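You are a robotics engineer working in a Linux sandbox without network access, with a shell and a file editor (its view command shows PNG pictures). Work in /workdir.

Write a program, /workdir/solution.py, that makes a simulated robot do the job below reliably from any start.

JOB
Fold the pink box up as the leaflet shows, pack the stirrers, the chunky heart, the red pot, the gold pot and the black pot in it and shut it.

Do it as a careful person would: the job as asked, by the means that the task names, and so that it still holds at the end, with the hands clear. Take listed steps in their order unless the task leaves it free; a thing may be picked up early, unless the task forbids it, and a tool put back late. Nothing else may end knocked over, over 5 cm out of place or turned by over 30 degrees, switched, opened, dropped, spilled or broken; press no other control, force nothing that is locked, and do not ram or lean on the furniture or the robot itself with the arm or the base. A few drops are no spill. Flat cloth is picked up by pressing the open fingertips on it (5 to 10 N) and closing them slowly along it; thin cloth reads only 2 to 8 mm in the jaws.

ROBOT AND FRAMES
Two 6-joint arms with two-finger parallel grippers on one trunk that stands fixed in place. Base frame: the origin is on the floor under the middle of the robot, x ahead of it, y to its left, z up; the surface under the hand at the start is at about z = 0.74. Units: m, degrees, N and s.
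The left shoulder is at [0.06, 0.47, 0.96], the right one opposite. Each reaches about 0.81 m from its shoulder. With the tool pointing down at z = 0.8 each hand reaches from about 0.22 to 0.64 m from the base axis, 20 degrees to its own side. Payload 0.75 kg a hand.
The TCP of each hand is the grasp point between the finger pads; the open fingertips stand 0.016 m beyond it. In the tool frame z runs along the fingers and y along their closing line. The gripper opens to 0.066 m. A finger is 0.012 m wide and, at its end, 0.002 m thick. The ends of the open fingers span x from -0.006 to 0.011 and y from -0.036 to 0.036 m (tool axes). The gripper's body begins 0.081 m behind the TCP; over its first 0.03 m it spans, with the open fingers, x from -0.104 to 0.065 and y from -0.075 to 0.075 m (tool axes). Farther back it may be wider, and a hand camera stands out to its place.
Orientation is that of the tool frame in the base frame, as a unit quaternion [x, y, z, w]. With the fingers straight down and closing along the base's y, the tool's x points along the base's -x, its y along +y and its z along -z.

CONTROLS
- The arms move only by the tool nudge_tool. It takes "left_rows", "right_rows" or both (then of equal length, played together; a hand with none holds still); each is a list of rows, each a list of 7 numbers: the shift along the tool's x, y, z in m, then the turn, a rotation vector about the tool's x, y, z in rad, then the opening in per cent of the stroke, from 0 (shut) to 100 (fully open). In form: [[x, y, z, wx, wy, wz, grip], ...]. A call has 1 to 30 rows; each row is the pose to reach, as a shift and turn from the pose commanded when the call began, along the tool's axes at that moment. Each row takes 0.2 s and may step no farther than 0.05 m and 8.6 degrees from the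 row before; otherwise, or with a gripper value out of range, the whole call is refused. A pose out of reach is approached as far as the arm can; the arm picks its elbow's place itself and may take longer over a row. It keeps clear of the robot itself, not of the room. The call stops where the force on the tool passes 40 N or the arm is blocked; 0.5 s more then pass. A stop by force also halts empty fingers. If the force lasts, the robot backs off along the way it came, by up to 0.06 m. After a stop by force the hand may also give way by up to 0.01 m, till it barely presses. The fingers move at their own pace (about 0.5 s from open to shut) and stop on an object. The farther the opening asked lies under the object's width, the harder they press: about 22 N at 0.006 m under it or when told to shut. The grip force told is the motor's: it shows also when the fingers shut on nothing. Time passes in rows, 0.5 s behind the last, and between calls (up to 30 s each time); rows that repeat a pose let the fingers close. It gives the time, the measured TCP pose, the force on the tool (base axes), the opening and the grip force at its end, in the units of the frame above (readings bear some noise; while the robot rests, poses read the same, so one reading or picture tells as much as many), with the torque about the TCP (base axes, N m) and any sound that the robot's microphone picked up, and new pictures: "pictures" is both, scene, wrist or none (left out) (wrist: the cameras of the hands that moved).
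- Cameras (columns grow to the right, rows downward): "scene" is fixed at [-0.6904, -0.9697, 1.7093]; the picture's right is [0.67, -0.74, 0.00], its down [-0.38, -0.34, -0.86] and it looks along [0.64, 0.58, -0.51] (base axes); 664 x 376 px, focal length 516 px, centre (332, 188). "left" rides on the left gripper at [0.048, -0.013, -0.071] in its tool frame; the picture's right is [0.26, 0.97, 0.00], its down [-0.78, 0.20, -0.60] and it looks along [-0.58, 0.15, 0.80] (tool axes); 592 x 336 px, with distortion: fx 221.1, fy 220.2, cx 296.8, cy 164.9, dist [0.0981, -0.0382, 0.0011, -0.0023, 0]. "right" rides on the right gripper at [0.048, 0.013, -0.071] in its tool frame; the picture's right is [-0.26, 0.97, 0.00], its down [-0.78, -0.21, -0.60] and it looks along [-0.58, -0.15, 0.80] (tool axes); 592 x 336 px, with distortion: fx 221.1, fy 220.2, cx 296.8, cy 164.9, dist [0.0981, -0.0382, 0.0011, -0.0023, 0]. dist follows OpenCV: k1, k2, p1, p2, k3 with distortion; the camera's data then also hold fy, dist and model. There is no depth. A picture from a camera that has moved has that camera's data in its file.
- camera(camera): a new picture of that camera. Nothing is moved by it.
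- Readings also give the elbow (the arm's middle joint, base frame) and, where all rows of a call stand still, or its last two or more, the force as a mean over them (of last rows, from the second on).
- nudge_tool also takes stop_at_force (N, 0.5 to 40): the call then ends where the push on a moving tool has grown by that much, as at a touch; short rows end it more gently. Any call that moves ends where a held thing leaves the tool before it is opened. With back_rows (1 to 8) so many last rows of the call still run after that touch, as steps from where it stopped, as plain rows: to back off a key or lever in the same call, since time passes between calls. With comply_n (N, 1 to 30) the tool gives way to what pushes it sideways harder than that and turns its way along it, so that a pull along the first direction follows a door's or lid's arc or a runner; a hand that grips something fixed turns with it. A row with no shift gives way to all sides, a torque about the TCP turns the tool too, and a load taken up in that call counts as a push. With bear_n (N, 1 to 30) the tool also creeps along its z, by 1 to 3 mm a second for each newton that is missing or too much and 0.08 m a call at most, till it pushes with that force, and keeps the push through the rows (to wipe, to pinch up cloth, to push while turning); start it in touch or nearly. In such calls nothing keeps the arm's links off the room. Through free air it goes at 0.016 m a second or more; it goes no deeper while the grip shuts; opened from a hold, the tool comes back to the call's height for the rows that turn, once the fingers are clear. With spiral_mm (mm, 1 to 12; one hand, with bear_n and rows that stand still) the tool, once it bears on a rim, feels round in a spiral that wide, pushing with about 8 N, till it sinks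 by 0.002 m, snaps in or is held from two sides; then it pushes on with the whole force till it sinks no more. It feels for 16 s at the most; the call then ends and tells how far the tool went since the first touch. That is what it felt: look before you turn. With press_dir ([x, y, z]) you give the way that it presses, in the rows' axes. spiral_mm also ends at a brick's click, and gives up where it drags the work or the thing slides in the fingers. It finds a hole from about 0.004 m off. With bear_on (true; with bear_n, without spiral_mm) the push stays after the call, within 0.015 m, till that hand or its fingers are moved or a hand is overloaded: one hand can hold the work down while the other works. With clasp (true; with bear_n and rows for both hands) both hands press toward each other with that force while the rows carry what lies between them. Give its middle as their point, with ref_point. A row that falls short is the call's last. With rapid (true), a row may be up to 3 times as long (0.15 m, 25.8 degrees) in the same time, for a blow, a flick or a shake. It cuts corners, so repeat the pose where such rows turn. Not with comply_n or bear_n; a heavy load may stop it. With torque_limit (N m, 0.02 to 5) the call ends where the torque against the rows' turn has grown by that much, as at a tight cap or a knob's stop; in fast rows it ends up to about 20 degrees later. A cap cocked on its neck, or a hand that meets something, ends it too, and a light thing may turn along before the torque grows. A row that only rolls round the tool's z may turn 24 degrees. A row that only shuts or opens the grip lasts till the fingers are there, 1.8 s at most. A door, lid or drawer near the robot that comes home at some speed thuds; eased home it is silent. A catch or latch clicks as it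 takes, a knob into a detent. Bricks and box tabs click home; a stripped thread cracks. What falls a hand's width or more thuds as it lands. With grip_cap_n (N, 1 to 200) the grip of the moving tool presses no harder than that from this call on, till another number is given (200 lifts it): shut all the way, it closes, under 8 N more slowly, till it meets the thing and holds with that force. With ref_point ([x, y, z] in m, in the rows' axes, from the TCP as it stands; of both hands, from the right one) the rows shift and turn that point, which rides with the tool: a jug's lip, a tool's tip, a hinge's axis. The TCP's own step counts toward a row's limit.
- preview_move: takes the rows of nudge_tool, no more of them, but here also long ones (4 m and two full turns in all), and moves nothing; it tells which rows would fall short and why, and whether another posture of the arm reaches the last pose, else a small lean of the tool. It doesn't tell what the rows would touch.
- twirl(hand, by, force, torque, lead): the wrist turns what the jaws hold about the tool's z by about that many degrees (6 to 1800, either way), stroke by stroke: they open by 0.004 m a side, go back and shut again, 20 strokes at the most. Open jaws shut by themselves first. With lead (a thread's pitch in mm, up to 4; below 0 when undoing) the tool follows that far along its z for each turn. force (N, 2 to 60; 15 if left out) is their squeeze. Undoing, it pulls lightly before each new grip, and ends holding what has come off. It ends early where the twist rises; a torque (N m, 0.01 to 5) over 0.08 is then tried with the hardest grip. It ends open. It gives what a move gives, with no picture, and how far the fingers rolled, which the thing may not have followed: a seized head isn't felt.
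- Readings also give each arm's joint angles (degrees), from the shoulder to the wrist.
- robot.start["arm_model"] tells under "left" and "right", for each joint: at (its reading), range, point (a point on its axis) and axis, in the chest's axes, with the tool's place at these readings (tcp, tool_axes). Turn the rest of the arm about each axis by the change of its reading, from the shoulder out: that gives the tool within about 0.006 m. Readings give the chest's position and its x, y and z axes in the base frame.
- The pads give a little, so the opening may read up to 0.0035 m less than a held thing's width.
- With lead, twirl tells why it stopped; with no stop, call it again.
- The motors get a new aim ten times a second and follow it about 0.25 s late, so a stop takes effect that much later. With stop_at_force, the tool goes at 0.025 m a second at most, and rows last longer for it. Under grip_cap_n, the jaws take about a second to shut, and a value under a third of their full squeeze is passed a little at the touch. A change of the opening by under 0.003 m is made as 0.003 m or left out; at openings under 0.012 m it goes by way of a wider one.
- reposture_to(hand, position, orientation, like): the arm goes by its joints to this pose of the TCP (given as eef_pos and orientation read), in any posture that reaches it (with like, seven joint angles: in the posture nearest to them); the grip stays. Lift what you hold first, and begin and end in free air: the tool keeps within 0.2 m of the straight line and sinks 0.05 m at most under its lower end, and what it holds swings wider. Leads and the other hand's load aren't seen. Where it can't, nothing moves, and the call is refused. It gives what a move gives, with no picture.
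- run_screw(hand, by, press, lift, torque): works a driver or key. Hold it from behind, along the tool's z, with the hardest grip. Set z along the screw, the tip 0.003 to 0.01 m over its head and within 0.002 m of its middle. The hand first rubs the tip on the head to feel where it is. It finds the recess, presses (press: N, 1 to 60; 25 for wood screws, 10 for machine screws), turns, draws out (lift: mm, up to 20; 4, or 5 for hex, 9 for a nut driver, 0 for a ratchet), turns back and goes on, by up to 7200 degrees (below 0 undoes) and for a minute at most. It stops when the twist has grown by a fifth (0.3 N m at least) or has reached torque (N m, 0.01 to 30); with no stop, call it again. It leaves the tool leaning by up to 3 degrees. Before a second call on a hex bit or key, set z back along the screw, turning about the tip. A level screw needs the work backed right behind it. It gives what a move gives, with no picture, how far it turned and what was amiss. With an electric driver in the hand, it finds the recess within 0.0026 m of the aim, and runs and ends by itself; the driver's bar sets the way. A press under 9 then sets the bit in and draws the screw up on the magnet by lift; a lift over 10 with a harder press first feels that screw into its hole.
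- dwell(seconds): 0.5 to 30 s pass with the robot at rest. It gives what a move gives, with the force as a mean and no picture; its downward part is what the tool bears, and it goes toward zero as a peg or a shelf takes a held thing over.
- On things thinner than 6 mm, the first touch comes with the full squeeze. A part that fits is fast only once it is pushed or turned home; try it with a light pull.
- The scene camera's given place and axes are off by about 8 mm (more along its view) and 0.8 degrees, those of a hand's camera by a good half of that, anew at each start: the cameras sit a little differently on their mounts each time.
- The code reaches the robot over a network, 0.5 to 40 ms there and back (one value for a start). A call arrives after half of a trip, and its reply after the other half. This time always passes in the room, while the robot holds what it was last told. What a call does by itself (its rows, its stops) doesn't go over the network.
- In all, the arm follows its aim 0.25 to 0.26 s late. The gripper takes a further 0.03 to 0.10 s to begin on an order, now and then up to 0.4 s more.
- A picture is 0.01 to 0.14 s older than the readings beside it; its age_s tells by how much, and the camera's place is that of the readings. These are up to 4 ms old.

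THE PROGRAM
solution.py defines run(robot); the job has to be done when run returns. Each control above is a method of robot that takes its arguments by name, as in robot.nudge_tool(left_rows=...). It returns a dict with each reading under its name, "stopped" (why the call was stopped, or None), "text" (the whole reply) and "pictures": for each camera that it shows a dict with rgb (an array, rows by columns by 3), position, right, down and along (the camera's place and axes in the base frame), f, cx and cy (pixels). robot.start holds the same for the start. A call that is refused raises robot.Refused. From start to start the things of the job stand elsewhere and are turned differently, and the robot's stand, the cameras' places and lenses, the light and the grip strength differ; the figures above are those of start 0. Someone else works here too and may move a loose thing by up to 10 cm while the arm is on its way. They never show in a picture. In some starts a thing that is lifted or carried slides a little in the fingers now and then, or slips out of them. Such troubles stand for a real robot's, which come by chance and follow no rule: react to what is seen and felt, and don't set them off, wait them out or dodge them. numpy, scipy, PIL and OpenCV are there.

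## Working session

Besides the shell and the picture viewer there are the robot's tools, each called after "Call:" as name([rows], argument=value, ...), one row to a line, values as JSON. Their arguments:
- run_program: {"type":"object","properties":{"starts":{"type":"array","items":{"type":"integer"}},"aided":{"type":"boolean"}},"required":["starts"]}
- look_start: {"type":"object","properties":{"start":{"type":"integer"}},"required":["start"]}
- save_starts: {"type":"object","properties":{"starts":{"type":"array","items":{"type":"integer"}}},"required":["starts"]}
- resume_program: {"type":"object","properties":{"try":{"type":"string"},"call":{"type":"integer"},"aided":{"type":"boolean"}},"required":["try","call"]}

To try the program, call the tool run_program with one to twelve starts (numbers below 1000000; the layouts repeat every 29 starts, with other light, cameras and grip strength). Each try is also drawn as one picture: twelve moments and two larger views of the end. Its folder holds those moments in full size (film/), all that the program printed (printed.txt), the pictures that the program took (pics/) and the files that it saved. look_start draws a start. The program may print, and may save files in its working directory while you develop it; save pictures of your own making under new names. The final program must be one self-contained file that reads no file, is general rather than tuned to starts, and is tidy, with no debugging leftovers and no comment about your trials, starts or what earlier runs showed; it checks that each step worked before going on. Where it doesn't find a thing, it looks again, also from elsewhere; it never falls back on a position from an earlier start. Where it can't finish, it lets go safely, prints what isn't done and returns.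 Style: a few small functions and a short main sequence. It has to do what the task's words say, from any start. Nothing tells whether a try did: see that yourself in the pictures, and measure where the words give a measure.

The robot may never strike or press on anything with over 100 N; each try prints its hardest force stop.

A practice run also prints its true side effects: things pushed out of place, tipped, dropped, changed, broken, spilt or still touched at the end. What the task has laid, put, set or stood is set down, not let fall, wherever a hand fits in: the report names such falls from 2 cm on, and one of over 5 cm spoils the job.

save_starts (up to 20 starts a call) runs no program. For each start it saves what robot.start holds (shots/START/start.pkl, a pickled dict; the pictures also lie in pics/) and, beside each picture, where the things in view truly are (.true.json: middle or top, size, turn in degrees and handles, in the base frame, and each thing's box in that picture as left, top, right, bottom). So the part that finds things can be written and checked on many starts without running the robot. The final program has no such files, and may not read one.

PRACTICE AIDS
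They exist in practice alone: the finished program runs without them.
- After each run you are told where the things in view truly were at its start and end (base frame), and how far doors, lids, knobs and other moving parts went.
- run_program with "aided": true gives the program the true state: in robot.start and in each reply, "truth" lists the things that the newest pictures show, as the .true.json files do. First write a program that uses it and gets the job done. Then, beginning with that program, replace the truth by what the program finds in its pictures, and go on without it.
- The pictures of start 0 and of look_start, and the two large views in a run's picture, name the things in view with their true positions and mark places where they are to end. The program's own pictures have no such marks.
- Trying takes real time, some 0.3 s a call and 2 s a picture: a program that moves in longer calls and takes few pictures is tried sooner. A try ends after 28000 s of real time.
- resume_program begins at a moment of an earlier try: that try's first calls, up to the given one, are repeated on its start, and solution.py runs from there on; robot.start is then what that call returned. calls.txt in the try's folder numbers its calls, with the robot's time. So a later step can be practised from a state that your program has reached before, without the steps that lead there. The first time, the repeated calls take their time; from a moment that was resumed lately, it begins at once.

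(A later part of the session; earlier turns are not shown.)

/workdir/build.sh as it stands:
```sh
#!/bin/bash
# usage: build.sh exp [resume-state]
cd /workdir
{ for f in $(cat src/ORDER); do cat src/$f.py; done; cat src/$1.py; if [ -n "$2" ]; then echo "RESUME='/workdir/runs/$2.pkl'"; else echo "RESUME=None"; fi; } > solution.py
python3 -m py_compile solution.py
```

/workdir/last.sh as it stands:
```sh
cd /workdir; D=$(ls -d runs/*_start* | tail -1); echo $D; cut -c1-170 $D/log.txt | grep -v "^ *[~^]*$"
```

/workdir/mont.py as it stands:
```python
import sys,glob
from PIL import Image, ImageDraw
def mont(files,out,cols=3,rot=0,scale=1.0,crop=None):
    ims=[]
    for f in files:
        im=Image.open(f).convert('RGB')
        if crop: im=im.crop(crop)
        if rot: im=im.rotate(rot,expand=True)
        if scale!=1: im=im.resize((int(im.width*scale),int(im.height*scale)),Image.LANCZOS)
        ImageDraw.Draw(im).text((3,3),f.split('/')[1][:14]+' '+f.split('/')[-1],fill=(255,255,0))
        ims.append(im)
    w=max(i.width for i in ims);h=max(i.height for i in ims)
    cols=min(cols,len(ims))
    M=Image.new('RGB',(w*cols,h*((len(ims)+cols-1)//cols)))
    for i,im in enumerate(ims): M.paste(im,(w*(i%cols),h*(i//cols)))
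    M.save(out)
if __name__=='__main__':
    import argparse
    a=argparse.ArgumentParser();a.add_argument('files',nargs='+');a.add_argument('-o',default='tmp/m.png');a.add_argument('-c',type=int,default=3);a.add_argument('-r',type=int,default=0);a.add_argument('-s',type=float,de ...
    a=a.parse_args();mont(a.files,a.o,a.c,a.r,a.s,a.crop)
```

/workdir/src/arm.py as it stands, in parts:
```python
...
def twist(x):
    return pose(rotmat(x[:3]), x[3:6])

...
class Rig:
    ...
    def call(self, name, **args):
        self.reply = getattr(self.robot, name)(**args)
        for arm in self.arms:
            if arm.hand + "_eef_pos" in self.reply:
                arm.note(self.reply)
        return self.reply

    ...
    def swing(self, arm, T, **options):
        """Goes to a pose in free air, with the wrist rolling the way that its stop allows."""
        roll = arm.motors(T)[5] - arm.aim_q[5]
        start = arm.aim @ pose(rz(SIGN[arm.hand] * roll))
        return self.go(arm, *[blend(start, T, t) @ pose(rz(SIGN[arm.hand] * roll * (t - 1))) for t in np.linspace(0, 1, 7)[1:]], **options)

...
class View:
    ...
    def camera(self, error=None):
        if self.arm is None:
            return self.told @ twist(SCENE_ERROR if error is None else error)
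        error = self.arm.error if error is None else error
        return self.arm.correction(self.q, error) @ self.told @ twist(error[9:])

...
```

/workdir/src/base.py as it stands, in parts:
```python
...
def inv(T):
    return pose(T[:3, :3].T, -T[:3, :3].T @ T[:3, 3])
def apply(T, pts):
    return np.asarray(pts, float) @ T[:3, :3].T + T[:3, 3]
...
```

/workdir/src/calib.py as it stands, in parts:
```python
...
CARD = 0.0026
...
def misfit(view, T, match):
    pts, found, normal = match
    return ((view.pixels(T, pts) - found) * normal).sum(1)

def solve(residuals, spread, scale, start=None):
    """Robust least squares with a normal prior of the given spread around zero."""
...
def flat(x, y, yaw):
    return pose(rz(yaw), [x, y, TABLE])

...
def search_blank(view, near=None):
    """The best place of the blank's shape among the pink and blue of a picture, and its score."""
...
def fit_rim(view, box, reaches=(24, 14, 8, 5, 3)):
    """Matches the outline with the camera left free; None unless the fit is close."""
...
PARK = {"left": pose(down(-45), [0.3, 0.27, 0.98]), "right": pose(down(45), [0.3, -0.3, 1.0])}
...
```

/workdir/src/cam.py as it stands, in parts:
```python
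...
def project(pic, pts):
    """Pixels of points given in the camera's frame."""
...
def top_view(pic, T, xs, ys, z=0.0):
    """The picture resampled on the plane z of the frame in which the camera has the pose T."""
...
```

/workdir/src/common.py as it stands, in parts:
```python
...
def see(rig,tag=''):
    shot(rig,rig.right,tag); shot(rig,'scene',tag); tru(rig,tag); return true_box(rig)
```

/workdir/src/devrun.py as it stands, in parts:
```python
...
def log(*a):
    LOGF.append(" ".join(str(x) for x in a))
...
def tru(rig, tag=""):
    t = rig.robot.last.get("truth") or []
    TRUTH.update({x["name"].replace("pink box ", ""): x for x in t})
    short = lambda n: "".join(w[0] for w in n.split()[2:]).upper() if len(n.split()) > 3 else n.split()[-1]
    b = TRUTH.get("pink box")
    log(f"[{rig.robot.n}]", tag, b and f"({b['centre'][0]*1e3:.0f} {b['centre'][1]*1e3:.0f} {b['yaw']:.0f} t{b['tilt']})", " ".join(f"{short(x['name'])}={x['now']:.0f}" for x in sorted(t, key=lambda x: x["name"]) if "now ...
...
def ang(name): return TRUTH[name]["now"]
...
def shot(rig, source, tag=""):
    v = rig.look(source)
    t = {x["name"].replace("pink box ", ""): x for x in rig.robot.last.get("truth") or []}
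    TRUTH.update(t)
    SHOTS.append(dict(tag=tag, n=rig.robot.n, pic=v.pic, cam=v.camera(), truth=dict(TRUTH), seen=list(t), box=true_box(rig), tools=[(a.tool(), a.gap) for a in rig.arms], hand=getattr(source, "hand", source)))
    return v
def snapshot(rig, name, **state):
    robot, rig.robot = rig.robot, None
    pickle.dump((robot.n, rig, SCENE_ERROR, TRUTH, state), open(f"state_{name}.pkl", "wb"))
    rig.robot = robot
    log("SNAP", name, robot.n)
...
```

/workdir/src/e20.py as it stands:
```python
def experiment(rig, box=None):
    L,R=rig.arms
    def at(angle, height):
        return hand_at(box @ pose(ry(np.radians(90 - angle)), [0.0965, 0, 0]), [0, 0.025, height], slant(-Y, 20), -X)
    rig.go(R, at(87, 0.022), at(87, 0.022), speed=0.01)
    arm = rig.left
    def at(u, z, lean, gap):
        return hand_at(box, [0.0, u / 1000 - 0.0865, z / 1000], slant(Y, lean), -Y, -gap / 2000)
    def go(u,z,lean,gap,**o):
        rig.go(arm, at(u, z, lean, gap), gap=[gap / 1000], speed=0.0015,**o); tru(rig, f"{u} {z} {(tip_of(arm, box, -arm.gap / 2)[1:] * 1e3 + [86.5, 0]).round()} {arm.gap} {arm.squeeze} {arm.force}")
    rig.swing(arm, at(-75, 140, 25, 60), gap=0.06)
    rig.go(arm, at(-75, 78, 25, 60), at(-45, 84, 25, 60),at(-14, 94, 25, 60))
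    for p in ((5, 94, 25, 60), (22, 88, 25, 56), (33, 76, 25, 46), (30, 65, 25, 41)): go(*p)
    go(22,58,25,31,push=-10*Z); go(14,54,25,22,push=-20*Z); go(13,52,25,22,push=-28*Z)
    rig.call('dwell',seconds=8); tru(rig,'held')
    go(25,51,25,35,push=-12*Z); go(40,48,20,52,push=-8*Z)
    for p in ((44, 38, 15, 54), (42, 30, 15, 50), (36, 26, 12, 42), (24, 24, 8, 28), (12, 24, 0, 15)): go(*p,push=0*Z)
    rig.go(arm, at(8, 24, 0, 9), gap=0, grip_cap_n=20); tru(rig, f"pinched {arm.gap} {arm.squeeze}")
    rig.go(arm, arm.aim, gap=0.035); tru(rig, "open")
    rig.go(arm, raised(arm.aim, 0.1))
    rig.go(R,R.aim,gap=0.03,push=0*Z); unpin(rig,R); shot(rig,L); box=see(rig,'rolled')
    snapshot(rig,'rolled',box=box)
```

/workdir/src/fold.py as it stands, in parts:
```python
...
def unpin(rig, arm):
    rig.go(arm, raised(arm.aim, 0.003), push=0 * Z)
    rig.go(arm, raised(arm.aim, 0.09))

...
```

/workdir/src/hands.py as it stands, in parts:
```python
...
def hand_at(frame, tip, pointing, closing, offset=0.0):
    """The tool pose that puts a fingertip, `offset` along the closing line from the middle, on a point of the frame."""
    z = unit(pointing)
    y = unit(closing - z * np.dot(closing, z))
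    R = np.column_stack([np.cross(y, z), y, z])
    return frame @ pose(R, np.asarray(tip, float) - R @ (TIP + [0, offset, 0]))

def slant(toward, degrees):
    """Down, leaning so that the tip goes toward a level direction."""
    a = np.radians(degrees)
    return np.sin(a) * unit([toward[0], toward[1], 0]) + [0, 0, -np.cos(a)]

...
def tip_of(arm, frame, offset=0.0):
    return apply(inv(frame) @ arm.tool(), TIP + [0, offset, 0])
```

Call:
resume_program(try="039_start20", call=257, aided=true)

```text
start 20: the program ran to its end; ended at 541 s after 27 calls; force stops 1, the hardest at 40 N; side effects: none; picture: runs/042_start20/film.png
truly, at the start (base frame, m): pink box middle [0.382, -0.135, 0.741], turned 173.0 degrees; stirrers middle [0.476, 0.175, 0.748], turned -93.0 degrees; pink box inside top [0.382, -0.137, 0.743], turned 173.0 degrees; chunky heart middle [0.579, 0.203, 0.749], turned -89.0 degrees; red pot middle [0.386, 0.18, 0.755], turned -136.0 degrees; gold pot middle [0.303, 0.199, 0.755], turned -81.0 degrees; black pot middle [0.461, 0.333, 0.755], turned 150.0 degrees; pink box right front ear middle [0.276, -0.008, 0.741], turned to -0.0 degrees (shut 90.0, open 0.0); pink box right side middle [0.261, -0.12, 0.741], turned to 0.0 degrees (shut 90.0, open 0.0); pink box front wall middle [0.397, -0.024, 0.741], turned to -0.0 degrees (shut 90.0, open 0.0); pink box wall top middle [0.4, 0.005, 0.741], turned to -0.0 degrees (shut 90.0, open 0.0); pink box inner wall middle [0.404, 0.033, 0.741], turned to -0.0 degrees (shut 90.0, open 0.0); pink box right back ear middle [0.247, -0.23, 0.741], turned to 0.0 degrees (shut 90.0, open 0.0); pink box back wall middle [0.368, -0.246, 0.741], turned to -0.0 degrees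 (shut 90.0, open 0.0); pink box left front ear middle [0.518, -0.039, 0.741], turned to -0.0 degrees (shut 90.0, open 0.0); pink box left side middle [0.504, -0.15, 0.741], turned to 0.0 degrees (shut 90.0, open 0.0)
truly, at the end (base frame, m): pink box middle [0.375, -0.089, 0.742], turned 178.0 degrees; stirrers middle [0.476, 0.175, 0.748], turned -93.0 degrees; pink box inside top [0.375, -0.091, 0.743], turned 178.0 degrees; chunky heart middle [0.579, 0.203, 0.749], turned -89.0 degrees; red pot middle [0.386, 0.18, 0.755], turned -136.0 degrees; gold pot middle [0.303, 0.199, 0.755], turned -81.0 degrees; black pot middle [0.461, 0.333, 0.755], turned 150.0 degrees; pink box inner wall middle [0.379, 0.008, 0.806], turned to 29.6 degrees (shut 90.0, open 0.0); pink box wall top middle [0.379, 0.027, 0.786], turned to 53.2 degrees (shut 90.0, open 0.0); pink box right side middle [0.274, -0.085, 0.767], turned to 79.7 degrees (shut 90.0, open 0.0); pink box right back ear middle [0.299, -0.171, 0.772], turned to 86.9 degrees (shut 90.0, open 0.0); pink box front wall middle [0.379, 0.013, 0.762], turned to 53.6 degrees (shut 90.0, open 0.0); pink box left front ear middle [0.453, -0.006, 0.774], turned to 85.5 degrees (shut 90.0, open 0.0); pink box right front ear middle [0.306, -0.002, 0.772], turned to 88.1 degrees (shut 90.0, open 0.0); pink box left side middle [0.478, -0.093, 0.766], turned to 75.1 degrees (shut 90.0, open 0.0); pink box back wall middle [0.371, -0.201, 0.742], turned to -0.0 degrees (shut 90.0, open 0.0)
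truly, parts that move: pink box right front ear turns from 90 (shut) to 0 (open) degrees: -0 at the start, -0 to 88.1 on the way, 88.1 at the end; pink box right side turns from 90 (shut) to 0 (open) degrees: 0 at the start, 0 to 91.9 on the way, 79.7 at the end; pink box front wall turns from 90 (shut) to 0 (open) degrees: -0 at the start, -0 to 90.9 on the way, 53.6 at the end; pink box wall top turns from 90 (shut) to 0 (open) degrees: -0 at the start, -0 to 95.7 on the way, 53.2 at the end; pink box inner wall turns from 90 (shut) to 0 (open) degrees: -0 at the start, -0 to 64 on the way, 29.6 at the end; pink box right back ear turns from 90 (shut) to 0 (open) degrees: 0 at the start, 0 to 86.9 on the way, 86.9 at the end; pink box back wall turns from 90 (shut) to 0 (open) degrees: -0 at the start, -0 to 0.1 on the way, -0 at the end; pink box left front ear turns from 90 (shut) to 0 (open) degrees: -0 at the start, -0 to 112.7 on the way, 85.5 at the end
```

```bash
cd /workdir; ./last.sh | sed 's/[LR]BE=87 //g'
```

```text
runs/042_start20
[261] 5 94 [ 2. 94.] 0.0597 0.1 [-8.4 11.6  2. ] (372 -87 179 t0) FW=89 IW=2 LFE=90 LS=74 RS=87 WT=13
[262] 22 88 [18. 89.] 0.0564 0.0 [-9.6 14.9  2.4] (372 -89 178 t0) FW=91 IW=10 LFE=96 LS=74 RS=87 WT=24
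[263] 33 76 [29. 79.] 0.0465 0.2 [-7.7 14.2  4.2] (372 -89 178 t0) FW=91 IW=12 LFE=101 LS=75 RS=87 WT=40
[264] 30 65 [32. 73.] 0.0402 0.5 [1.6 0.6 7.9] (372 -89 178 t0) FW=91 IW=12 LFE=105 LS=76 RS=87 WT=50
[265] 22 58 [26. 66.] 0.0306 0.4 [ 5.7 -7.8 16. ] (372 -89 178 t0) FW=90 IW=11 LFE=106 LS=78 RS=87 WT=57
[266] 14 54 [14. 62.] 0.0225 2.2 [ 5.8 -6.2 20.2] (372 -89 178 t0) FW=85 IW=10 LFE=100 LS=80 RS=87 WT=66
[267] 13 52 [ 9. 60.] 0.0222 2.2 [ 8.1 -6.6 32.3] (372 -89 178 t0) FW=79 IW=10 LFE=94 LS=81 RS=87 WT=73
[268] held (372 -90 178 t0) FW=72 IW=10 LFE=88 LS=84 RS=87 WT=81
STOP 269 stopped in row 3 (left hand): the force on the tool passed its limit at 40 N (the readings are from after the stop); the commanded pose is now the mea
[269] 25 51 [ 7. 60.] 0.0297 0.1 [ 4.2 -5.   1.5] (372 -90 178 t0) FW=69 IW=8 LFE=88 LS=83 RS=87 WT=85
[270] 40 48 [33. 54.] 0.051 0.1 [-8.1 15.3  8.3] (373 -92 177 t0) FW=91 IW=10 LFE=113 LS=88 RS=88 WT=81
[271] 44 38 [46. 56.] 0.054 0.0 [-7.4 12.7  4.9] (373 -92 177 t0) FW=91 IW=8 LFE=110 LS=87 RS=88 WT=80
[272] 42 30 [49. 53.] 0.051 0.1 [ 1.3 -0.2  8.2] (374 -92 177 t0) FW=91 IW=10 LFE=109 LS=88 RS=88 WT=81
[273] 36 26 [43. 49.] 0.0444 7.1 [-8.2 13.3  5.3] (374 -92 177 t0) FW=91 IW=17 LFE=108 LS=90 RS=88 WT=81
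[274] 24 24 [29. 44.] 0.03 6.5 [-9.1 14.   4.3] (374 -92 177 t0) FW=89 IW=31 LFE=93 LS=90 RS=89 WT=87
[275] 12 24 [15. 39.] 0.0168 10.7 [-10.2  17.5   1.1] (373 -92 178 t0) FW=89 IW=55 LFE=90 LS=90 RS=90 WT=95
[276] pinched 0.0138 18.7 (373 -92 178 t0) FW=89 IW=64 LFE=90 LS=90 RS=90 WT=96
[277] open (373 -91 178 t0) FW=87 IW=47 LFE=89 LS=89 RS=88 WT=85
[284] rolled (375 -89 178 t0) FW=54 IW=30 LFE=86 LS=75 RFE=88 RS=80 WT=53
SNAP rolled 284
real 31 cpu 1
```

```bash
cd /workdir; python3 - <<'E'
s=open('src/e20.py').read()
a=s.index("    go(22,58"); b=s.index("    rig.go(arm, arm.aim, gap=0.035)")
s=s[:a]+'''    go(24,58,25,33,push=-10*Z); go(18,54,25,25,push=-20*Z); go(18,52,25,24,push=-24*Z)
    rig.call('dwell',seconds=8); tru(rig,'held')
    go(28,51,25,37,push=-12*Z); go(40,46,20,52,push=-8*Z)
    for p in ((42, 34, 15, 52), (38, 24, 12, 45), (30, 18, 8, 35), (22, 16, 4, 26), (14, 16, 0, 17)): go(*p,push=-8*Z)
    rig.go(arm, at(8, 16, 0, 9), gap=0, grip_cap_n=200); tru(rig, f"pinched {arm.gap} {arm.squeeze} {tip_of(arm,box)}")
    rig.call('dwell',seconds=4); tru(rig,'held')
    rig.go(arm, arm.aim, push=0*Z)
'''+s[b:]
open('src/e20.py','w').write(s)
E
./build.sh e20 039_start20/state_held
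```

```text
(no output)
```

Call:
resume_program(try="039_start20", call=257, aided=true)

```text
start 20: the program ran to its end; ended at 546 s after 29 calls; force stops 0; side effects: none; picture: runs/043_start20/film.png
truly, at the start (base frame, m): pink box middle [0.382, -0.135, 0.741], turned 173.0 degrees; stirrers middle [0.476, 0.175, 0.748], turned -93.0 degrees; pink box inside top [0.382, -0.137, 0.743], turned 173.0 degrees; chunky heart middle [0.579, 0.203, 0.749], turned -89.0 degrees; red pot middle [0.386, 0.18, 0.755], turned -136.0 degrees; gold pot middle [0.303, 0.199, 0.755], turned -81.0 degrees; black pot middle [0.461, 0.333, 0.755], turned 150.0 degrees; pink box right front ear middle [0.276, -0.008, 0.741], turned to -0.0 degrees (shut 90.0, open 0.0); pink box right side middle [0.261, -0.12, 0.741], turned to 0.0 degrees (shut 90.0, open 0.0); pink box front wall middle [0.397, -0.024, 0.741], turned to -0.0 degrees (shut 90.0, open 0.0); pink box wall top middle [0.4, 0.005, 0.741], turned to -0.0 degrees (shut 90.0, open 0.0); pink box inner wall middle [0.404, 0.033, 0.741], turned to -0.0 degrees (shut 90.0, open 0.0); pink box right back ear middle [0.247, -0.23, 0.741], turned to 0.0 degrees (shut 90.0, open 0.0); pink box back wall middle [0.368, -0.246, 0.741], turned to -0.0 degrees (shut 90.0, open 0.0); pink box left front ear middle [0.518, -0.039, 0.741], turned to -0.0 degrees (shut 90.0, open 0.0); pink box left side middle [0.504, -0.15, 0.741], turned to 0.0 degrees (shut 90.0, open 0.0)
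truly, at the end (base frame, m): pink box middle [0.371, -0.089, 0.741], turned 178.0 degrees; stirrers middle [0.476, 0.175, 0.748], turned -93.0 degrees; pink box inside top [0.371, -0.091, 0.743], turned 178.0 degrees; chunky heart middle [0.579, 0.203, 0.749], turned -89.0 degrees; red pot middle [0.386, 0.18, 0.755], turned -136.0 degrees; gold pot middle [0.303, 0.199, 0.755], turned -81.0 degrees; black pot middle [0.461, 0.333, 0.755], turned 150.0 degrees; pink box wall top middle [0.373, -0.006, 0.794], turned to 69.7 degrees (shut 90.0, open 0.0); pink box inner wall middle [0.373, -0.01, 0.77], turned to 108.2 degrees (shut 90.0, open 0.0); pink box front wall middle [0.373, -0.002, 0.767], turned to 89.8 degrees (shut 90.0, open 0.0); pink box right side middle [0.273, -0.086, 0.767], turned to 88.3 degrees (shut 90.0, open 0.0); pink box right back ear middle [0.299, -0.172, 0.768], turned to 86.9 degrees (shut 90.0, open 0.0); pink box left side middle [0.468, -0.092, 0.767], turned to 88.3 degrees (shut 90.0, open 0.0); pink box back wall middle [0.367, -0.201, 0.742], turned to 0.0 degrees (shut 90.0, open 0.0); pink box left back ear middle [0.437, -0.176, 0.768], turned to 86.8 degrees (shut 90.0, open 0.0); pink box right lid wing middle [0.252, -0.308, 0.742], turned to 0.1 degrees (shut 90.0, open 0.0)
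truly, parts that move: pink box right front ear turns from 90 (shut) to 0 (open) degrees: -0 at the start, -0 to -0 on the way, -0 at the end; pink box right side turns from 90 (shut) to 0 (open) degrees: 0 at the start, 0 to 91.9 on the way, 88.3 at the end; pink box front wall turns from 90 (shut) to 0 (open) degrees: -0 at the start, -0 to 90.9 on the way, 89.8 at the end; pink box wall top turns from 90 (shut) to 0 (open) degrees: -0 at the start, -0 to 88.7 on the way, 69.7 at the end; pink box inner wall turns from 90 (shut) to 0 (open) degrees: -0 at the start, -0 to 109.6 on the way, 108.2 at the end; pink box right back ear turns from 90 (shut) to 0 (open) degrees: 0 at the start, 0 to 86.9 on the way, 86.9 at the end; pink box back wall turns from 90 (shut) to 0 (open) degrees: -0 at the start, -0 to 0.2 on the way, 0 at the end; pink box left front ear turns from 90 (shut) to 0 (open) degrees: -0 at the start, -0 to 112.2 on the way, 89.6 at the end
```

```bash
cd /workdir; ./last.sh | sed 's/[LR]BE=87 //g' | tail -n +5
```

```text
[264] 30 65 [32. 73.] 0.0405 0.6 [1.4 0.7 7.8] (372 -89 178 t0) FW=91 IW=12 LFE=105 LS=77 RS=87 WT=51
[265] 24 58 [28. 67.] 0.0333 0.6 [ 0.8 -2.4 16.1] (372 -89 178 t0) FW=90 IW=11 LFE=106 LS=78 RS=87 WT=57
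[266] 18 54 [20. 63.] 0.0249 0.1 [ 5.  -6.2 25. ] (372 -89 178 t0) FW=90 IW=10 LFE=105 LS=79 RS=87 WT=60
[267] 18 52 [20. 63.] 0.0246 0.1 [ 1.  -0.7 32. ] (372 -89 178 t0) FW=90 IW=10 LFE=105 LS=79 RS=87 WT=60
[268] held (372 -89 178 t0) FW=89 IW=10 LFE=105 LS=80 RS=87 WT=62
[269] 28 51 [23. 51.] 0.0375 1.1 [-6.2 11.9 14.4] (372 -89 178 t0) FW=90 IW=17 LFE=112 LS=92 RS=89 WT=83
[270] 40 46 [35. 48.] 0.0513 0.0 [-7.1 13.8 12.5] (372 -90 178 t0) FW=91 IW=18 LFE=111 LS=92 RS=89 WT=83
[271] 42 34 [41. 46.] 0.0513 0.1 [-8.2 14.9 18.4] (372 -90 178 t0) FW=91 IW=20 LFE=110 LS=92 RS=89 WT=82
[272] 38 24 [40. 45.] 0.0444 0.1 [-9.7 15.6 21.8] (372 -90 178 t0) FW=91 IW=26 LFE=108 LS=92 RS=88 WT=80
[273] 30 18 [28. 14.] 0.0354 1.8 [-6.6  9.4  4.9] (372 -90 178 t0) FW=88 IW=65 LFE=90 LS=89 RS=89 WT=86
[274] 22 16 [21.  9.] 0.0267 1.9 [-8.2 10.9  2.4] (371 -88 179 t0) FW=89 IW=72 LFE=90 LS=89 RS=89 WT=89
[275] 14 16 [16.  9.] 0.0204 14.9 [-9.5 13.8  1.7] (370 -88 179 t0) FW=89 IW=84 LFE=90 LS=89 RS=89 WT=82
[276] pinched 0.0084 28.3 [ 0.0026 -0.0852  0.0089] (371 -89 178 t0) FW=90 IW=110 LFE=90 LS=88 RS=88 WT=71
[277] held (371 -89 178 t0) FW=90 IW=110 LFE=90 LS=88 RS=88 WT=71
[279] open (371 -89 178 t0) FW=90 IW=108 LFE=90 LS=88 RS=88 WT=70
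[286] rolled (371 -89 178 t0) FW=90 IW=108 LS=88 RS=88 WT=70
SNAP rolled 286
real 32 cpu 1
```

```bash
cd /workdir; python3 - <<'E'
import pickle
H=pickle.load(open('runs/043_start20/hist.pkl','rb'))
for n,name,r in H:
    if n in(275,276): print(n,name,[k for k in r if k not in('truth',)]);print(r['text'][:1800] if n==276 else '')
ks=set()
for n,name,r in H: ks|=set(r)
print(ks)
print([ (t['name'],{k:v for k,v in t.items() if k not in('name','box')}) for t in H[-1][2]['truth'] if 'inner' in t['name'] or t['name']=='pink box'])
E
python3 mont.py $(ls runs/043_start20/pics/*left.png) -c 2 -r 180 -s 1.6
```

```text
275 nudge_tool ['stopped', 'text', 'time', 'left_eef_pos', 'left_orientation', 'left_contact_force', 'left_wrist_torque', 'left_finger_gap', 'left_gripper_force', 'left_joint angles', 'left_elbow', 'right_eef_pos', 'right_orientation', 'right_contact_force', 'right_wrist_torque', 'right_finger_gap', 'right_gripper_force', 'right_joint angles', 'right_elbow', "left joints allow a turn about the tool's z of", 'chest position', 'chest axes']

276 nudge_tool ['stopped', 'text', 'time', 'left_eef_pos', 'left_orientation', 'left_contact_force', 'left_wrist_torque', 'left_finger_gap', 'left_gripper_force', 'left_joint angles', 'left_elbow', 'right_eef_pos', 'right_orientation', 'right_contact_force', 'right_wrist_torque', 'right_finger_gap', 'right_gripper_force', 'right_joint angles', 'right_elbow', "left joints allow a turn about the tool's z of", 'chest position', 'chest axes']
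time: 534.9
left_eef_pos: [0.3747, -0.0121, 0.7686]
left_orientation: [0.003, 1.0, -0.019, -0.008]
left_contact_force: [10.3, -16.3, -0.4]
left_wrist_torque: [0.06, 0.26, 0.17]
left_finger_gap: 0.0084
left_gripper_force: 28.3
left_joint angles: [56.2, 58.7, 0.0, 50.2, 2.2, 69.8, 55.0]
left_elbow: [0.22, 0.2309, 1.0649]
right_eef_pos: [0.2759, -0.1287, 0.7757]
right_orientation: [0.699, 0.694, 0.133, -0.109]
right_contact_force: [0.2, -0.4, 10.6]
right_wrist_torque: [0.12, -0.04, 0.04]
right_finger_gap: 0.0018
right_gripper_force: 33.1
right_joint angles: [52.7, 23.6, 0.0, 121.9, 31.0, 19.9, 115.2]
right_elbow: [0.1661, -0.3311, 1.211]
left joints allow a turn about the tool's z of: [230.0, -120.0]
chest position: [-0.0002, 0.0001, 0.96]
chest axes: [[1.0, 0.0, 0.0002], [0.0, 1.0, -0.0001], [-0.0002, 0.0001, 1.0]]
{'stopped', 'left_contact_force', 'left_mean force', 'left_gripper_force', 'right_wrist_torque', 'right_finger_gap', 'right_contact_force', 'text', 'chest position', 'left_eef_pos', 'chest axes', 'time', 'right_mean force', 'right_elbow', 'taken', 'right_joint angles', 'right_gripper_force', 'left_finger_gap', 'left_elbow', 'left_orientation', 'right_orientation', 'left_wrist_torque', 'right_eef_pos', 'truth', 'left_joint angles', "left joints allow a turn about the tool's z of", "right joints allow a turn about the tool's z of"}
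[('pink box', {'centre': [0.371, -0.089, 0.741], 'size': [0.193, 0.173, 0.003], 'yaw': 178.0, 'tilt': 0, 'foot_top_z': [0.74, 0.743]}), ('pink box inner wall', {'centre': [0.373, -0.01, 0.77], 'handles': [[0.373, -0.01, 0.753]], 'moves': 'turns', 'axis': [1.0, -0.03, 0.0], 'pivot': [0.373, -0.009, 0.795], 'now': 108.2, 'shut_open': [90.0, 0.0]})]
```

View /workdir/tmp/m.png

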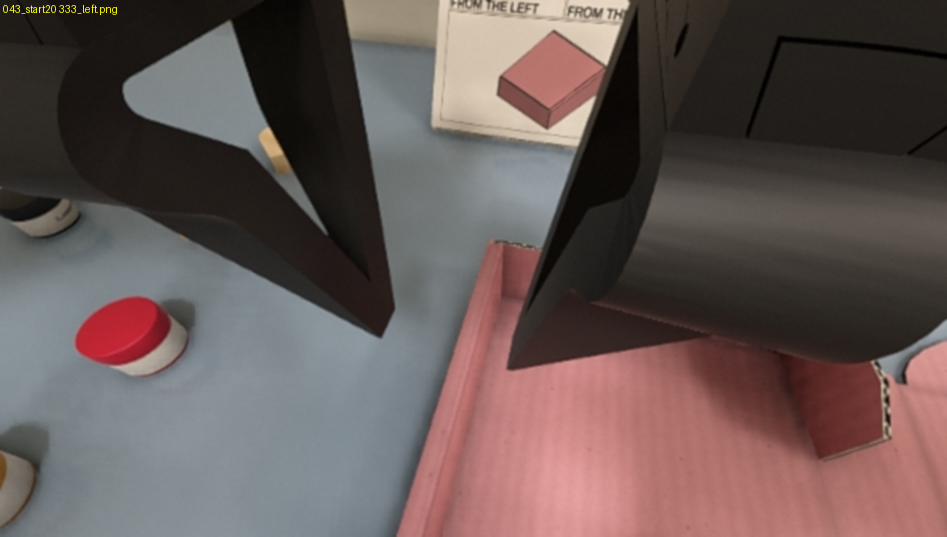

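```bash
cd /workdir; cat > src/e21.py <<'E'
def experiment(rig, box=None):
    L,R=rig.arms
    rig.go(L,PARK['left'])
    arm=R
    def at(x,z): return hand_at(box,[x,-0.082,z],slant(-Y,5),-X)
    rig.swing(arm,at(0,0.1),gap=0)
    rig.go(arm,at(0,0.062)); rig.go(arm,at(0,0.056),speed=0.004); tru(rig,f'{tip_of(arm,box)}')
    for f in (5,10,15,20,25):
        rig.go(arm,at(0,0.054),at(0,0.054),push=-f*Z); tru(rig,f'{f} {tip_of(arm,box)} {arm.force}')
    rig.call('dwell',seconds=8); shot(rig,R); tru(rig,'held')
    unpin(rig,arm); box=see(rig,'home')
    snapshot(rig,'home',box=box)
E
./build.sh e21 043_start20/state_rolled
```

```text
(no output)
```

Call:
resume_program(try="043_start20", call=286, aided=true)

```text
start 20: the program ran to its end; ended at 567 s after 15 calls; force stops 0; side effects: none; picture: runs/044_start20/film.png
truly, at the start (base frame, m): pink box middle [0.382, -0.135, 0.741], turned 173.0 degrees; stirrers middle [0.476, 0.175, 0.748], turned -93.0 degrees; pink box inside top [0.382, -0.137, 0.743], turned 173.0 degrees; chunky heart middle [0.579, 0.203, 0.749], turned -89.0 degrees; red pot middle [0.386, 0.18, 0.755], turned -136.0 degrees; gold pot middle [0.303, 0.199, 0.755], turned -81.0 degrees; black pot middle [0.461, 0.333, 0.755], turned 150.0 degrees; pink box right front ear middle [0.276, -0.008, 0.741], turned to -0.0 degrees (shut 90.0, open 0.0); pink box right side middle [0.261, -0.12, 0.741], turned to 0.0 degrees (shut 90.0, open 0.0); pink box front wall middle [0.397, -0.024, 0.741], turned to -0.0 degrees (shut 90.0, open 0.0); pink box wall top middle [0.4, 0.005, 0.741], turned to -0.0 degrees (shut 90.0, open 0.0); pink box inner wall middle [0.404, 0.033, 0.741], turned to -0.0 degrees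 (shut 90.0, open 0.0); pink box right back ear middle [0.247, -0.23, 0.741], turned to 0.0 degrees (shut 90.0, open 0.0); pink box back wall middle [0.368, -0.246, 0.741], turned to -0.0 degrees (shut 90.0, open 0.0); pink box left front ear middle [0.518, -0.039, 0.741], turned to -0.0 degrees (shut 90.0, open 0.0); pink box left side middle [0.504, -0.15, 0.741], turned to 0.0 degrees (shut 90.0, open 0.0)
truly, at the end (base frame, m): pink box middle [0.371, -0.089, 0.742], turned 178.0 degrees; stirrers middle [0.476, 0.175, 0.748], turned -93.0 degrees; pink box inside top [0.37, -0.091, 0.743], turned 178.0 degrees; chunky heart middle [0.579, 0.203, 0.749], turned -89.0 degrees; red pot middle [0.386, 0.18, 0.755], turned -136.0 degrees; gold pot middle [0.303, 0.199, 0.755], turned -81.0 degrees; black pot middle [0.461, 0.333, 0.755], turned 150.0 degrees; pink box wall top middle [0.373, -0.006, 0.794], turned to 70.1 degrees (shut 90.0, open 0.0); pink box inner wall middle [0.373, -0.01, 0.77], turned to 107.2 degrees (shut 90.0, open 0.0); pink box front wall middle [0.373, -0.003, 0.767], turned to 89.7 degrees (shut 90.0, open 0.0); pink box left front ear middle [0.441, -0.008, 0.768], turned to 89.6 degrees (shut 90.0, open 0.0); pink box left side middle [0.468, -0.092, 0.767], turned to 88.3 degrees (shut 90.0, open 0.0); pink box right side middle [0.273, -0.087, 0.767], turned to 88.3 degrees (shut 90.0, open 0.0); pink box left back ear middle [0.437, -0.176, 0.768], turned to 86.8 degrees (shut 90.0, open 0.0); pink box right back ear middle [0.299, -0.172, 0.768], turned to 86.9 degrees (shut 90.0, open 0.0); pink box back wall middle [0.367, -0.202, 0.742], turned to -0.0 degrees (shut 90.0, open 0.0)
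truly, parts that move: pink box right front ear turns from 90 (shut) to 0 (open) degrees: -0 at the start, -0 to -0 on the way, -0 at the end; pink box right side turns from 90 (shut) to 0 (open) degrees: 0 at the start, 0 to 91.9 on the way, 88.3 at the end; pink box front wall turns from 90 (shut) to 0 (open) degrees: -0 at the start, -0 to 90.9 on the way, 89.7 at the end; pink box wall top turns from 90 (shut) to 0 (open) degrees: -0 at the start, -0 to 88.7 on the way, 70.1 at the end; pink box inner wall turns from 90 (shut) to 0 (open) degrees: -0 at the start, -0 to 109.6 on the way, 107.2 at the end; pink box right back ear turns from 90 (shut) to 0 (open) degrees: 0 at the start, 0 to 86.9 on the way, 86.9 at the end; pink box back wall turns from 90 (shut) to 0 (open) degrees: -0 at the start, -0.4 to 0.2 on the way, -0 at the end; pink box left front ear turns from 90 (shut) to 0 (open) degrees: -0 at the start, -0 to 112.2 on the way, 89.6 at the end
```

```bash
cd /workdir; ./last.sh | sed 's/[LR]BE=87 //g'
```

```text
runs/044_start20
[290] [ 0.0018 -0.0841  0.0591] (371 -89 178 t0) FW=90 IW=108 LFE=90 LS=88 RS=88 WT=70
[291] 5 [ 0.0021 -0.0835  0.0564] [-4.6 -4.   7.8] (371 -89 178 t0) FW=90 IW=108 LFE=90 LS=88 RS=88 WT=70
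[292] 10 [ 0.0019 -0.0835  0.0564] [-5.6 -7.1 14.1] (371 -89 178 t0) FW=90 IW=108 LFE=90 LS=88 RS=88 WT=70
[293] 15 [ 0.0019 -0.0837  0.0563] [ 2.3  4.  19.2] (371 -89 178 t0) FW=90 IW=108 LFE=90 LS=88 RS=88 WT=70
[294] 20 [ 0.0018 -0.0834  0.0562] [-6.3 -7.3 22.2] (371 -89 178 t0) FW=90 IW=108 LFE=90 LS=88 RS=88 WT=70
[295] 25 [ 0.0018 -0.0834  0.0562] [-7.  -8.9 26.2] (371 -89 178 t0) FW=90 IW=107 LFE=90 LS=88 RS=88 WT=70
[297] held (371 -89 178 t0) FW=90 IW=107 LFE=90 LS=88 RS=88 WT=70
[301] home (371 -89 178 t0) FW=90 IW=107 LFE=90 LS=88 RS=88 WT=70
SNAP home 301
real 12 cpu 1
```

```bash
cd /workdir; cat > tmp/slot.py <<'E'
import pickle,glob
exec(''.join(open(f'src/{f}.py').read() for f in 'base cam arm calib'.split()))
best=[]
for f in glob.glob('runs/0[234]*/shots.pkl'):
    try: S=pickle.load(open(f,'rb'))
    except Exception as e: continue
    for s in S:
        if s['hand']=='scene': continue
        T=inv(s['box'])@s['cam']
        for sx in (-1,1):
            p=apply(inv(T),[sx*0.052,-0.08,0]); uv=project(s['pic'],p)
            if p[2]>0 and 30<uv[0]<560 and 20<uv[1]<310:
                rgb=s['pic']['rgb'][int(uv[1])-10:int(uv[1])+10,int(uv[0])-10:int(uv[0])+10].mean((0,1))
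                if rgb[0]>120 and s['truth'].get('inner wall',{}).get('now',0)<20: best.append((np.linalg.norm(p),f,s['n'],sx,s,T))
best.sort(key=lambda b:b[0])
ims=[]
for d,f,n,sx,s,T in best[:6]:
    print(round(d,3),f,n,sx,T[:3,3].round(3))
    im,ok=top_view(s['pic'],T,np.arange(-0.03,0.03,0.0001)+sx*0.052,np.arange(-0.095,-0.065,0.0001),CARD)
    for y in range(0,300,50): cv2.line(im,(0,y),(15,y),(0,0,255),1)
    ims.append(im)
cv2.imwrite('tmp/m.png',np.vstack([np.hstack(ims[i:i+2]) for i in (0,2,4)])[...,::-1])
E
python3 tmp/slot.py
```

```text
0.178 runs/034_start20/shots.pkl 157 -1 [-0.027 -0.101  0.175]
0.178 runs/033_start20/shots.pkl 156 -1 [-0.029 -0.1    0.176]
0.191 runs/034_start20/shots.pkl 174 1 [ 0.119 -0.098  0.177]
0.206 runs/033_start20/shots.pkl 254 1 [ 0.048 -0.184  0.178]
0.206 runs/033_start20/shots.pkl 228 1 [ 0.049 -0.183  0.179]
0.207 runs/033_start20/shots.pkl 215 1 [ 0.047 -0.185  0.179]
```

View /workdir/tmp/m.png

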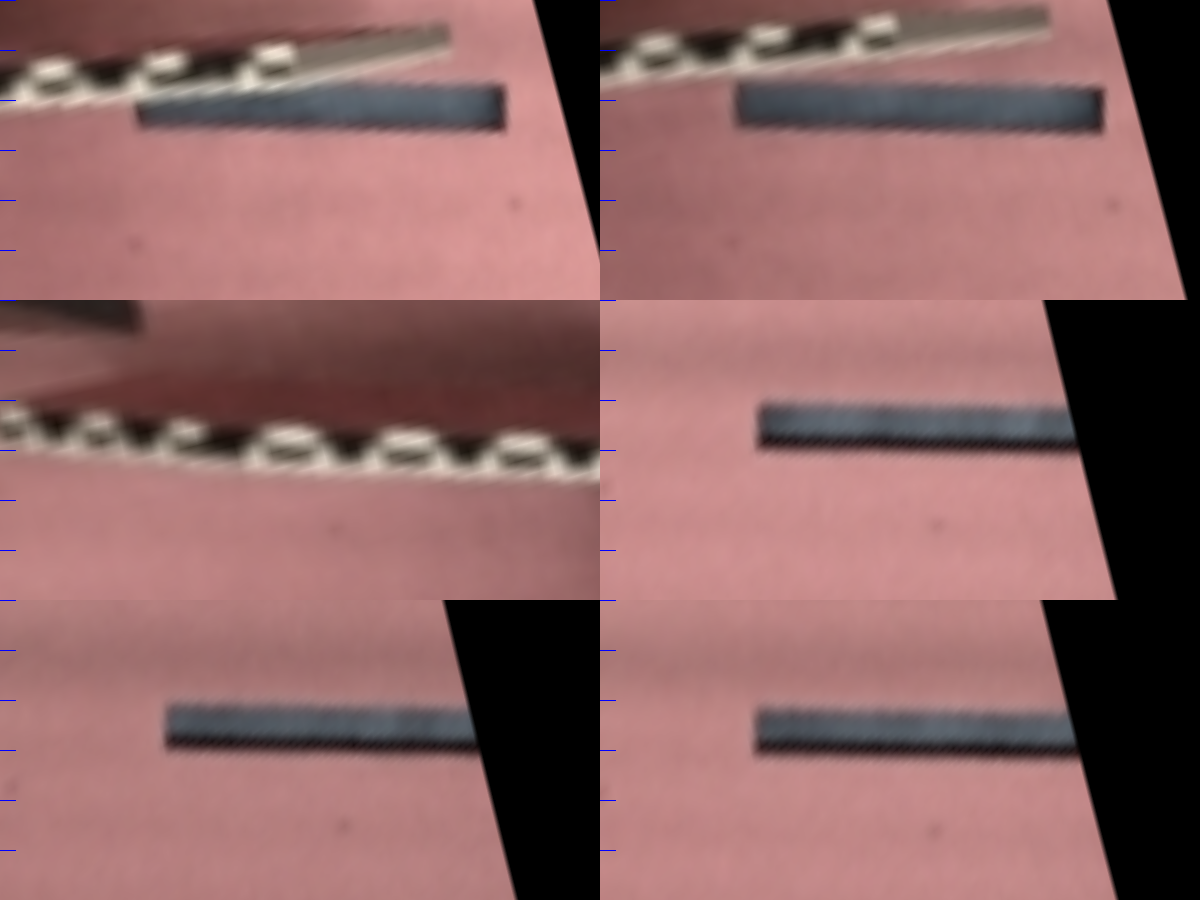

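```bash
cd /workdir; ls runs/025_start20/pics | head -30; cat > tmp/slot.py <<'E'
import pickle,glob,json
from PIL import Image
exec(''.join(open(f'src/{f}.py').read() for f in 'base cam arm calib'.split()))
ims=[]
for run,box in (('025_start20',flat(0.382,-0.135,np.radians(173))),):
  for f in sorted(glob.glob(f'runs/{run}/pics/*t.png'))[:14]:
    pic=json.load(open(f[:-3]+'json')); pic['rgb']=np.array(Image.open(f).convert('RGB'))
    if 'f' not in pic: print(pic.keys())
    v=View(pic,None); 
    b=search_blank(v,box)[0]
    m=fit_rim(v,b)
    if not m: continue
    T=inv(b)@v.camera()
    for sc in (5,1,0.5): T=T@twist(solve(lambda x: misfit(v,T@twist(x),m),np.array([0.1]*3+[0.03]*3),sc))
    for sx in(-1,1):
        im,ok=top_view(pic,T,np.arange(-0.03,0.03,0.0001)+sx*0.052,np.arange(-0.095,-0.07,0.0001),CARD)
        if ok.mean()<0.9 or im[...,0].mean()<100: continue
        r=(im[:,200:400,0].astype(float)-im[:,200:400,1]).mean(1); ys=np.where(r<(r.min()+np.median(r))/2)[0]
        c=(im[ys[5]:ys[-5],:,0].astype(float)-im[ys[5]:ys[-5],:,1]).mean(0) if len(ys)>12 else r; xs=np.where(c<(c.min()+c.max())/2)[0]
        print(f[-14:],sx,T[:3,3].round(3),len(m[0]),'Y',-95+ys[0]/10,-95+ys[-1]/10,'X',round(sx*52-30+xs[0]/10,1),round(sx*52-30+xs[-1]/10,1))
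        for y in range(0,250,50): cv2.line(im,(0,y),(15,y),(0,0,255),1)
        ims.append(im)
cv2.imwrite('tmp/m.png',np.vstack([np.hstack(ims[i:i+2]) for i in (0,2,4)])[...,::-1])
E
python3 tmp/slot.py
```

```text
000_left.json
000_left.png
000_right.json
000_right.png
000_scene.json
000_scene.png
002_right.json
002_right.png
004_right.json
004_right.png
007_right.json
007_right.png
009_right.json
009_right.png
012_right.json
012_right.png
014_right.json
014_right.png
018_left.json
018_left.png
020_left.json
020_left.png
023_left.json
023_left.png
025_left.json
025_left.png
028_left.json
028_left.png
031_scene.json
031_scene.png
/000_right.png -1 [ 0.163 -0.071  0.377] 172 Y -83.1 -77.1 X -72.0 -35.4
/000_right.png 1 [ 0.163 -0.071  0.377] 172 Y -82.7 -77.4 X 35.8 71.3
/002_right.png -1 [0.063 0.004 0.309] 131 Y -81.5 -78.0 X -82.0 -35.1
/007_right.png -1 [0.003 0.271 0.215] 147 Y -84.2 -76.5 X -70.8 -35.8
/007_right.png 1 [0.003 0.271 0.215] 147 Y -84.4 -76.8 X 34.7 71.5
/012_right.png -1 [ 0.066 -0.017  0.184] 82 Y -82.1 -77.9 X -71.4 -35.0
/012_right.png 1 [ 0.066 -0.017  0.184] 82 Y -81.9 -77.8 X 35.1 71.4
/014_right.png -1 [0.16  0.208 0.139] 134 Y -84.8 -76.9 X -72.7 -35.9
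s/018_left.png -1 [ 0.04  -0.198  0.286] 169 Y -82.9 -77.6 X -71.3 -35.3
s/018_left.png 1 [ 0.04  -0.198  0.286] 169 Y -81.5 -70.1 X 30.1 58.4
s/020_left.png -1 [ 0.071 -0.173  0.229] 76 Y -82.0 -77.1 X -71.2 -35.3
s/020_left.png 1 [ 0.071 -0.173  0.229] 76 Y -81.5 -77.2 X 35.9 81.9
s/023_left.png -1 [ 0.023 -0.187  0.173] 132 Y -82.5 -78.1 X -71.1 -35.2
```

```bash
cd /workdir; cat > src/e21.py <<'E'
def tab():
    f,w,i=np.radians([ang('front wall'),ang('wall top'),ang('inner wall')])
    a=np.array([f,f+w,f+w+i]); l=np.array([51,6.9,52.4])
    return f"tab u {-(l*np.cos(a)).sum():.2f} z {1.2+(l*np.sin(a)).sum():.2f} {np.degrees([f,w,i]).round(1)}"
def experiment(rig, box=None):
    L,R=rig.arms
    arm=L
    def at(z): return hand_at(box,[0,-0.083,z],-Z,-Y)
    rig.go(arm,at(0.09),at(0.015),gap=0.03); shot(rig,L); log(tab())
    for cap in (4,6,8,10,13,16,20,30):
        rig.go(arm,at(0.015),at(0.015),gap=0,grip_cap_n=cap); rig.call('dwell',seconds=1); tru(rig); log(cap,arm.gap,arm.squeeze,tab())
    for cap in (20,16,13,10,8,6,4):
        rig.go(arm,at(0.015),at(0.015),gap=0,grip_cap_n=cap); rig.call('dwell',seconds=1); tru(rig); log(cap,arm.gap,arm.squeeze,tab())
    rig.go(arm,arm.aim,gap=0.03);rig.go(arm,at(0.1)); box=see(rig,'home'); log(tab())
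    snapshot(rig,'home',box=box)
E
./build.sh e21 043_start20/state_rolled
```

```text
(no output)
```

Call:
resume_program(try="043_start20", call=286, aided=true)

```text
start 20: the program ran to its end; ended at 588 s after 36 calls; force stops 0; side effects: kit box front is still touched; kit box inner is still touched; picture: runs/045_start20/film.png
truly, at the start (base frame, m): pink box middle [0.382, -0.135, 0.741], turned 173.0 degrees; stirrers middle [0.476, 0.175, 0.748], turned -93.0 degrees; pink box inside top [0.382, -0.137, 0.743], turned 173.0 degrees; chunky heart middle [0.579, 0.203, 0.749], turned -89.0 degrees; red pot middle [0.386, 0.18, 0.755], turned -136.0 degrees; gold pot middle [0.303, 0.199, 0.755], turned -81.0 degrees; black pot middle [0.461, 0.333, 0.755], turned 150.0 degrees; pink box right front ear middle [0.276, -0.008, 0.741], turned to -0.0 degrees (shut 90.0, open 0.0); pink box right side middle [0.261, -0.12, 0.741], turned to 0.0 degrees (shut 90.0, open 0.0); pink box front wall middle [0.397, -0.024, 0.741], turned to -0.0 degrees (shut 90.0, open 0.0); pink box wall top middle [0.4, 0.005, 0.741], turned to -0.0 degrees (shut 90.0, open 0.0); pink box inner wall middle [0.404, 0.033, 0.741], turned to -0.0 degrees (shut 90.0, open 0.0); pink box right back ear middle [0.247, -0.23, 0.741], turned to 0.0 degrees (shut 90.0, open 0.0); pink box back wall middle [0.368, -0.246, 0.741], turned to -0.0 degrees (shut 90.0, open 0.0); pink box left front ear middle [0.518, -0.039, 0.741], turned to -0.0 degrees (shut 90.0, open 0.0); pink box left side middle [0.504, -0.15, 0.741], turned to 0.0 degrees (shut 90.0, open 0.0)
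truly, at the end (base frame, m): pink box middle [0.369, -0.075, 0.786], turned 177.0 degrees; stirrers middle [0.476, 0.175, 0.748], turned -93.0 degrees; pink box inside top [0.369, -0.077, 0.787], turned 177.0 degrees; chunky heart middle [0.579, 0.203, 0.749], turned -89.0 degrees; red pot middle [0.386, 0.18, 0.755], turned -136.0 degrees; pink box wall top middle [0.373, 0.0, 0.857], turned to 54.4 degrees (shut 90.0, open 0.0); pink box inner wall middle [0.372, -0.02, 0.84], turned to 74.8 degrees (shut 90.0, open 0.0); pink box front wall middle [0.373, 0.006, 0.83], turned to 84.7 degrees (shut 90.0, open 0.0); pink box right side middle [0.271, -0.076, 0.811], turned to 87.2 degrees (shut 90.0, open 0.0); pink box right back ear middle [0.295, -0.16, 0.795], turned to 86.5 degrees (shut 90.0, open 0.0); pink box left side middle [0.466, -0.086, 0.811], turned to 87.2 degrees (shut 90.0, open 0.0); pink box back wall middle [0.363, -0.185, 0.764], turned to 3.4 degrees (shut 90.0, open 0.0); pink box left back ear middle [0.434, -0.167, 0.795], turned to 86.5 degrees (shut 90.0, open 0.0); pink box right lid wing middle [0.246, -0.289, 0.752], turned to 0.1 degrees (shut 90.0, open 0.0); pink box lid middle [0.358, -0.291, 0.753], turned to 3.4 degrees (shut 90.0, open 0.0); pink box left lid wing middle [0.469, -0.301, 0.752], turned to 0.1 degrees (shut 90.0, open 0.0)
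truly, parts that move: pink box right front ear turns from 90 (shut) to 0 (open) degrees: -0 at the start, -0 to -0 on the way, -0 at the end; pink box right side turns from 90 (shut) to 0 (open) degrees: 0 at the start, 0 to 88.4 on the way, 87.2 at the end; pink box front wall turns from 90 (shut) to 0 (open) degrees: -0 at the start, -0 to 90 on the way, 84.7 at the end; pink box wall top turns from 90 (shut) to 0 (open) degrees: -0 at the start, -0 to 71.3 on the way, 54.4 at the end; pink box inner wall turns from 90 (shut) to 0 (open) degrees: -0 at the start, -0 to 109.2 on the way, 74.8 at the end; pink box right back ear turns from 90 (shut) to 0 (open) degrees: 0 at the start, 0 to 86.9 on the way, 86.5 at the end; pink box back wall turns from 90 (shut) to 0 (open) degrees: -0 at the start, -0 to 3.4 on the way, 3.4 at the end; pink box left front ear turns from 90 (shut) to 0 (open) degrees: -0 at the start, -0 to -0 on the way, -0 at the end
```

```bash
cd /workdir; ./last.sh | grep -v '^\['
```

```text
runs/045_start20
tab u 8.39 z 2.26 [ 89.8  69.7 108.2]
4 0.009 6.0 tab u 6.43 z 2.07 [ 89.9  70.9 109.2]
6 0.009 5.5 tab u 6.43 z 2.07 [ 89.9  70.9 109.2]
8 0.009 5.0 tab u 6.43 z 2.07 [ 89.9  70.9 109.2]
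10 0.0087 9.0 tab u 6.44 z 2.03 [ 89.9  71.2 108.9]
13 0.0087 12.6 tab u 6.44 z 2.03 [ 89.9  71.2 108.9]
16 0.0084 15.8 tab u 6.44 z 2.03 [ 89.9  71.2 108.9]
20 0.0084 19.2 tab u 6.44 z 2.03 [ 89.9  71.2 108.9]
30 0.0081 33.3 tab u 6.44 z 2.04 [ 90.   71.1 109. ]
20 0.0084 20.9 tab u 6.44 z 2.04 [ 90.   71.1 109. ]
16 0.0084 16.8 tab u 6.35 z 2.02 [ 90.   71.2 109. ]
13 0.0087 13.5 tab u 6.44 z 2.02 [ 90.   71.2 108.9]
10 0.0087 10.7 tab u 6.35 z 2.02 [ 89.9  71.3 108.9]
8 0.0087 10.7 tab u 6.35 z 2.02 [ 89.9  71.3 108.9]
6 0.009 7.1 tab u 6.44 z 2.02 [ 89.9  71.3 108.8]
4 0.009 3.9 tab u 6.44 z 2.02 [ 89.9  71.3 108.8]
tab u 44.00 z 27.27 [84.7 54.4 74.8]
SNAP home 322
real 21 cpu 1
```

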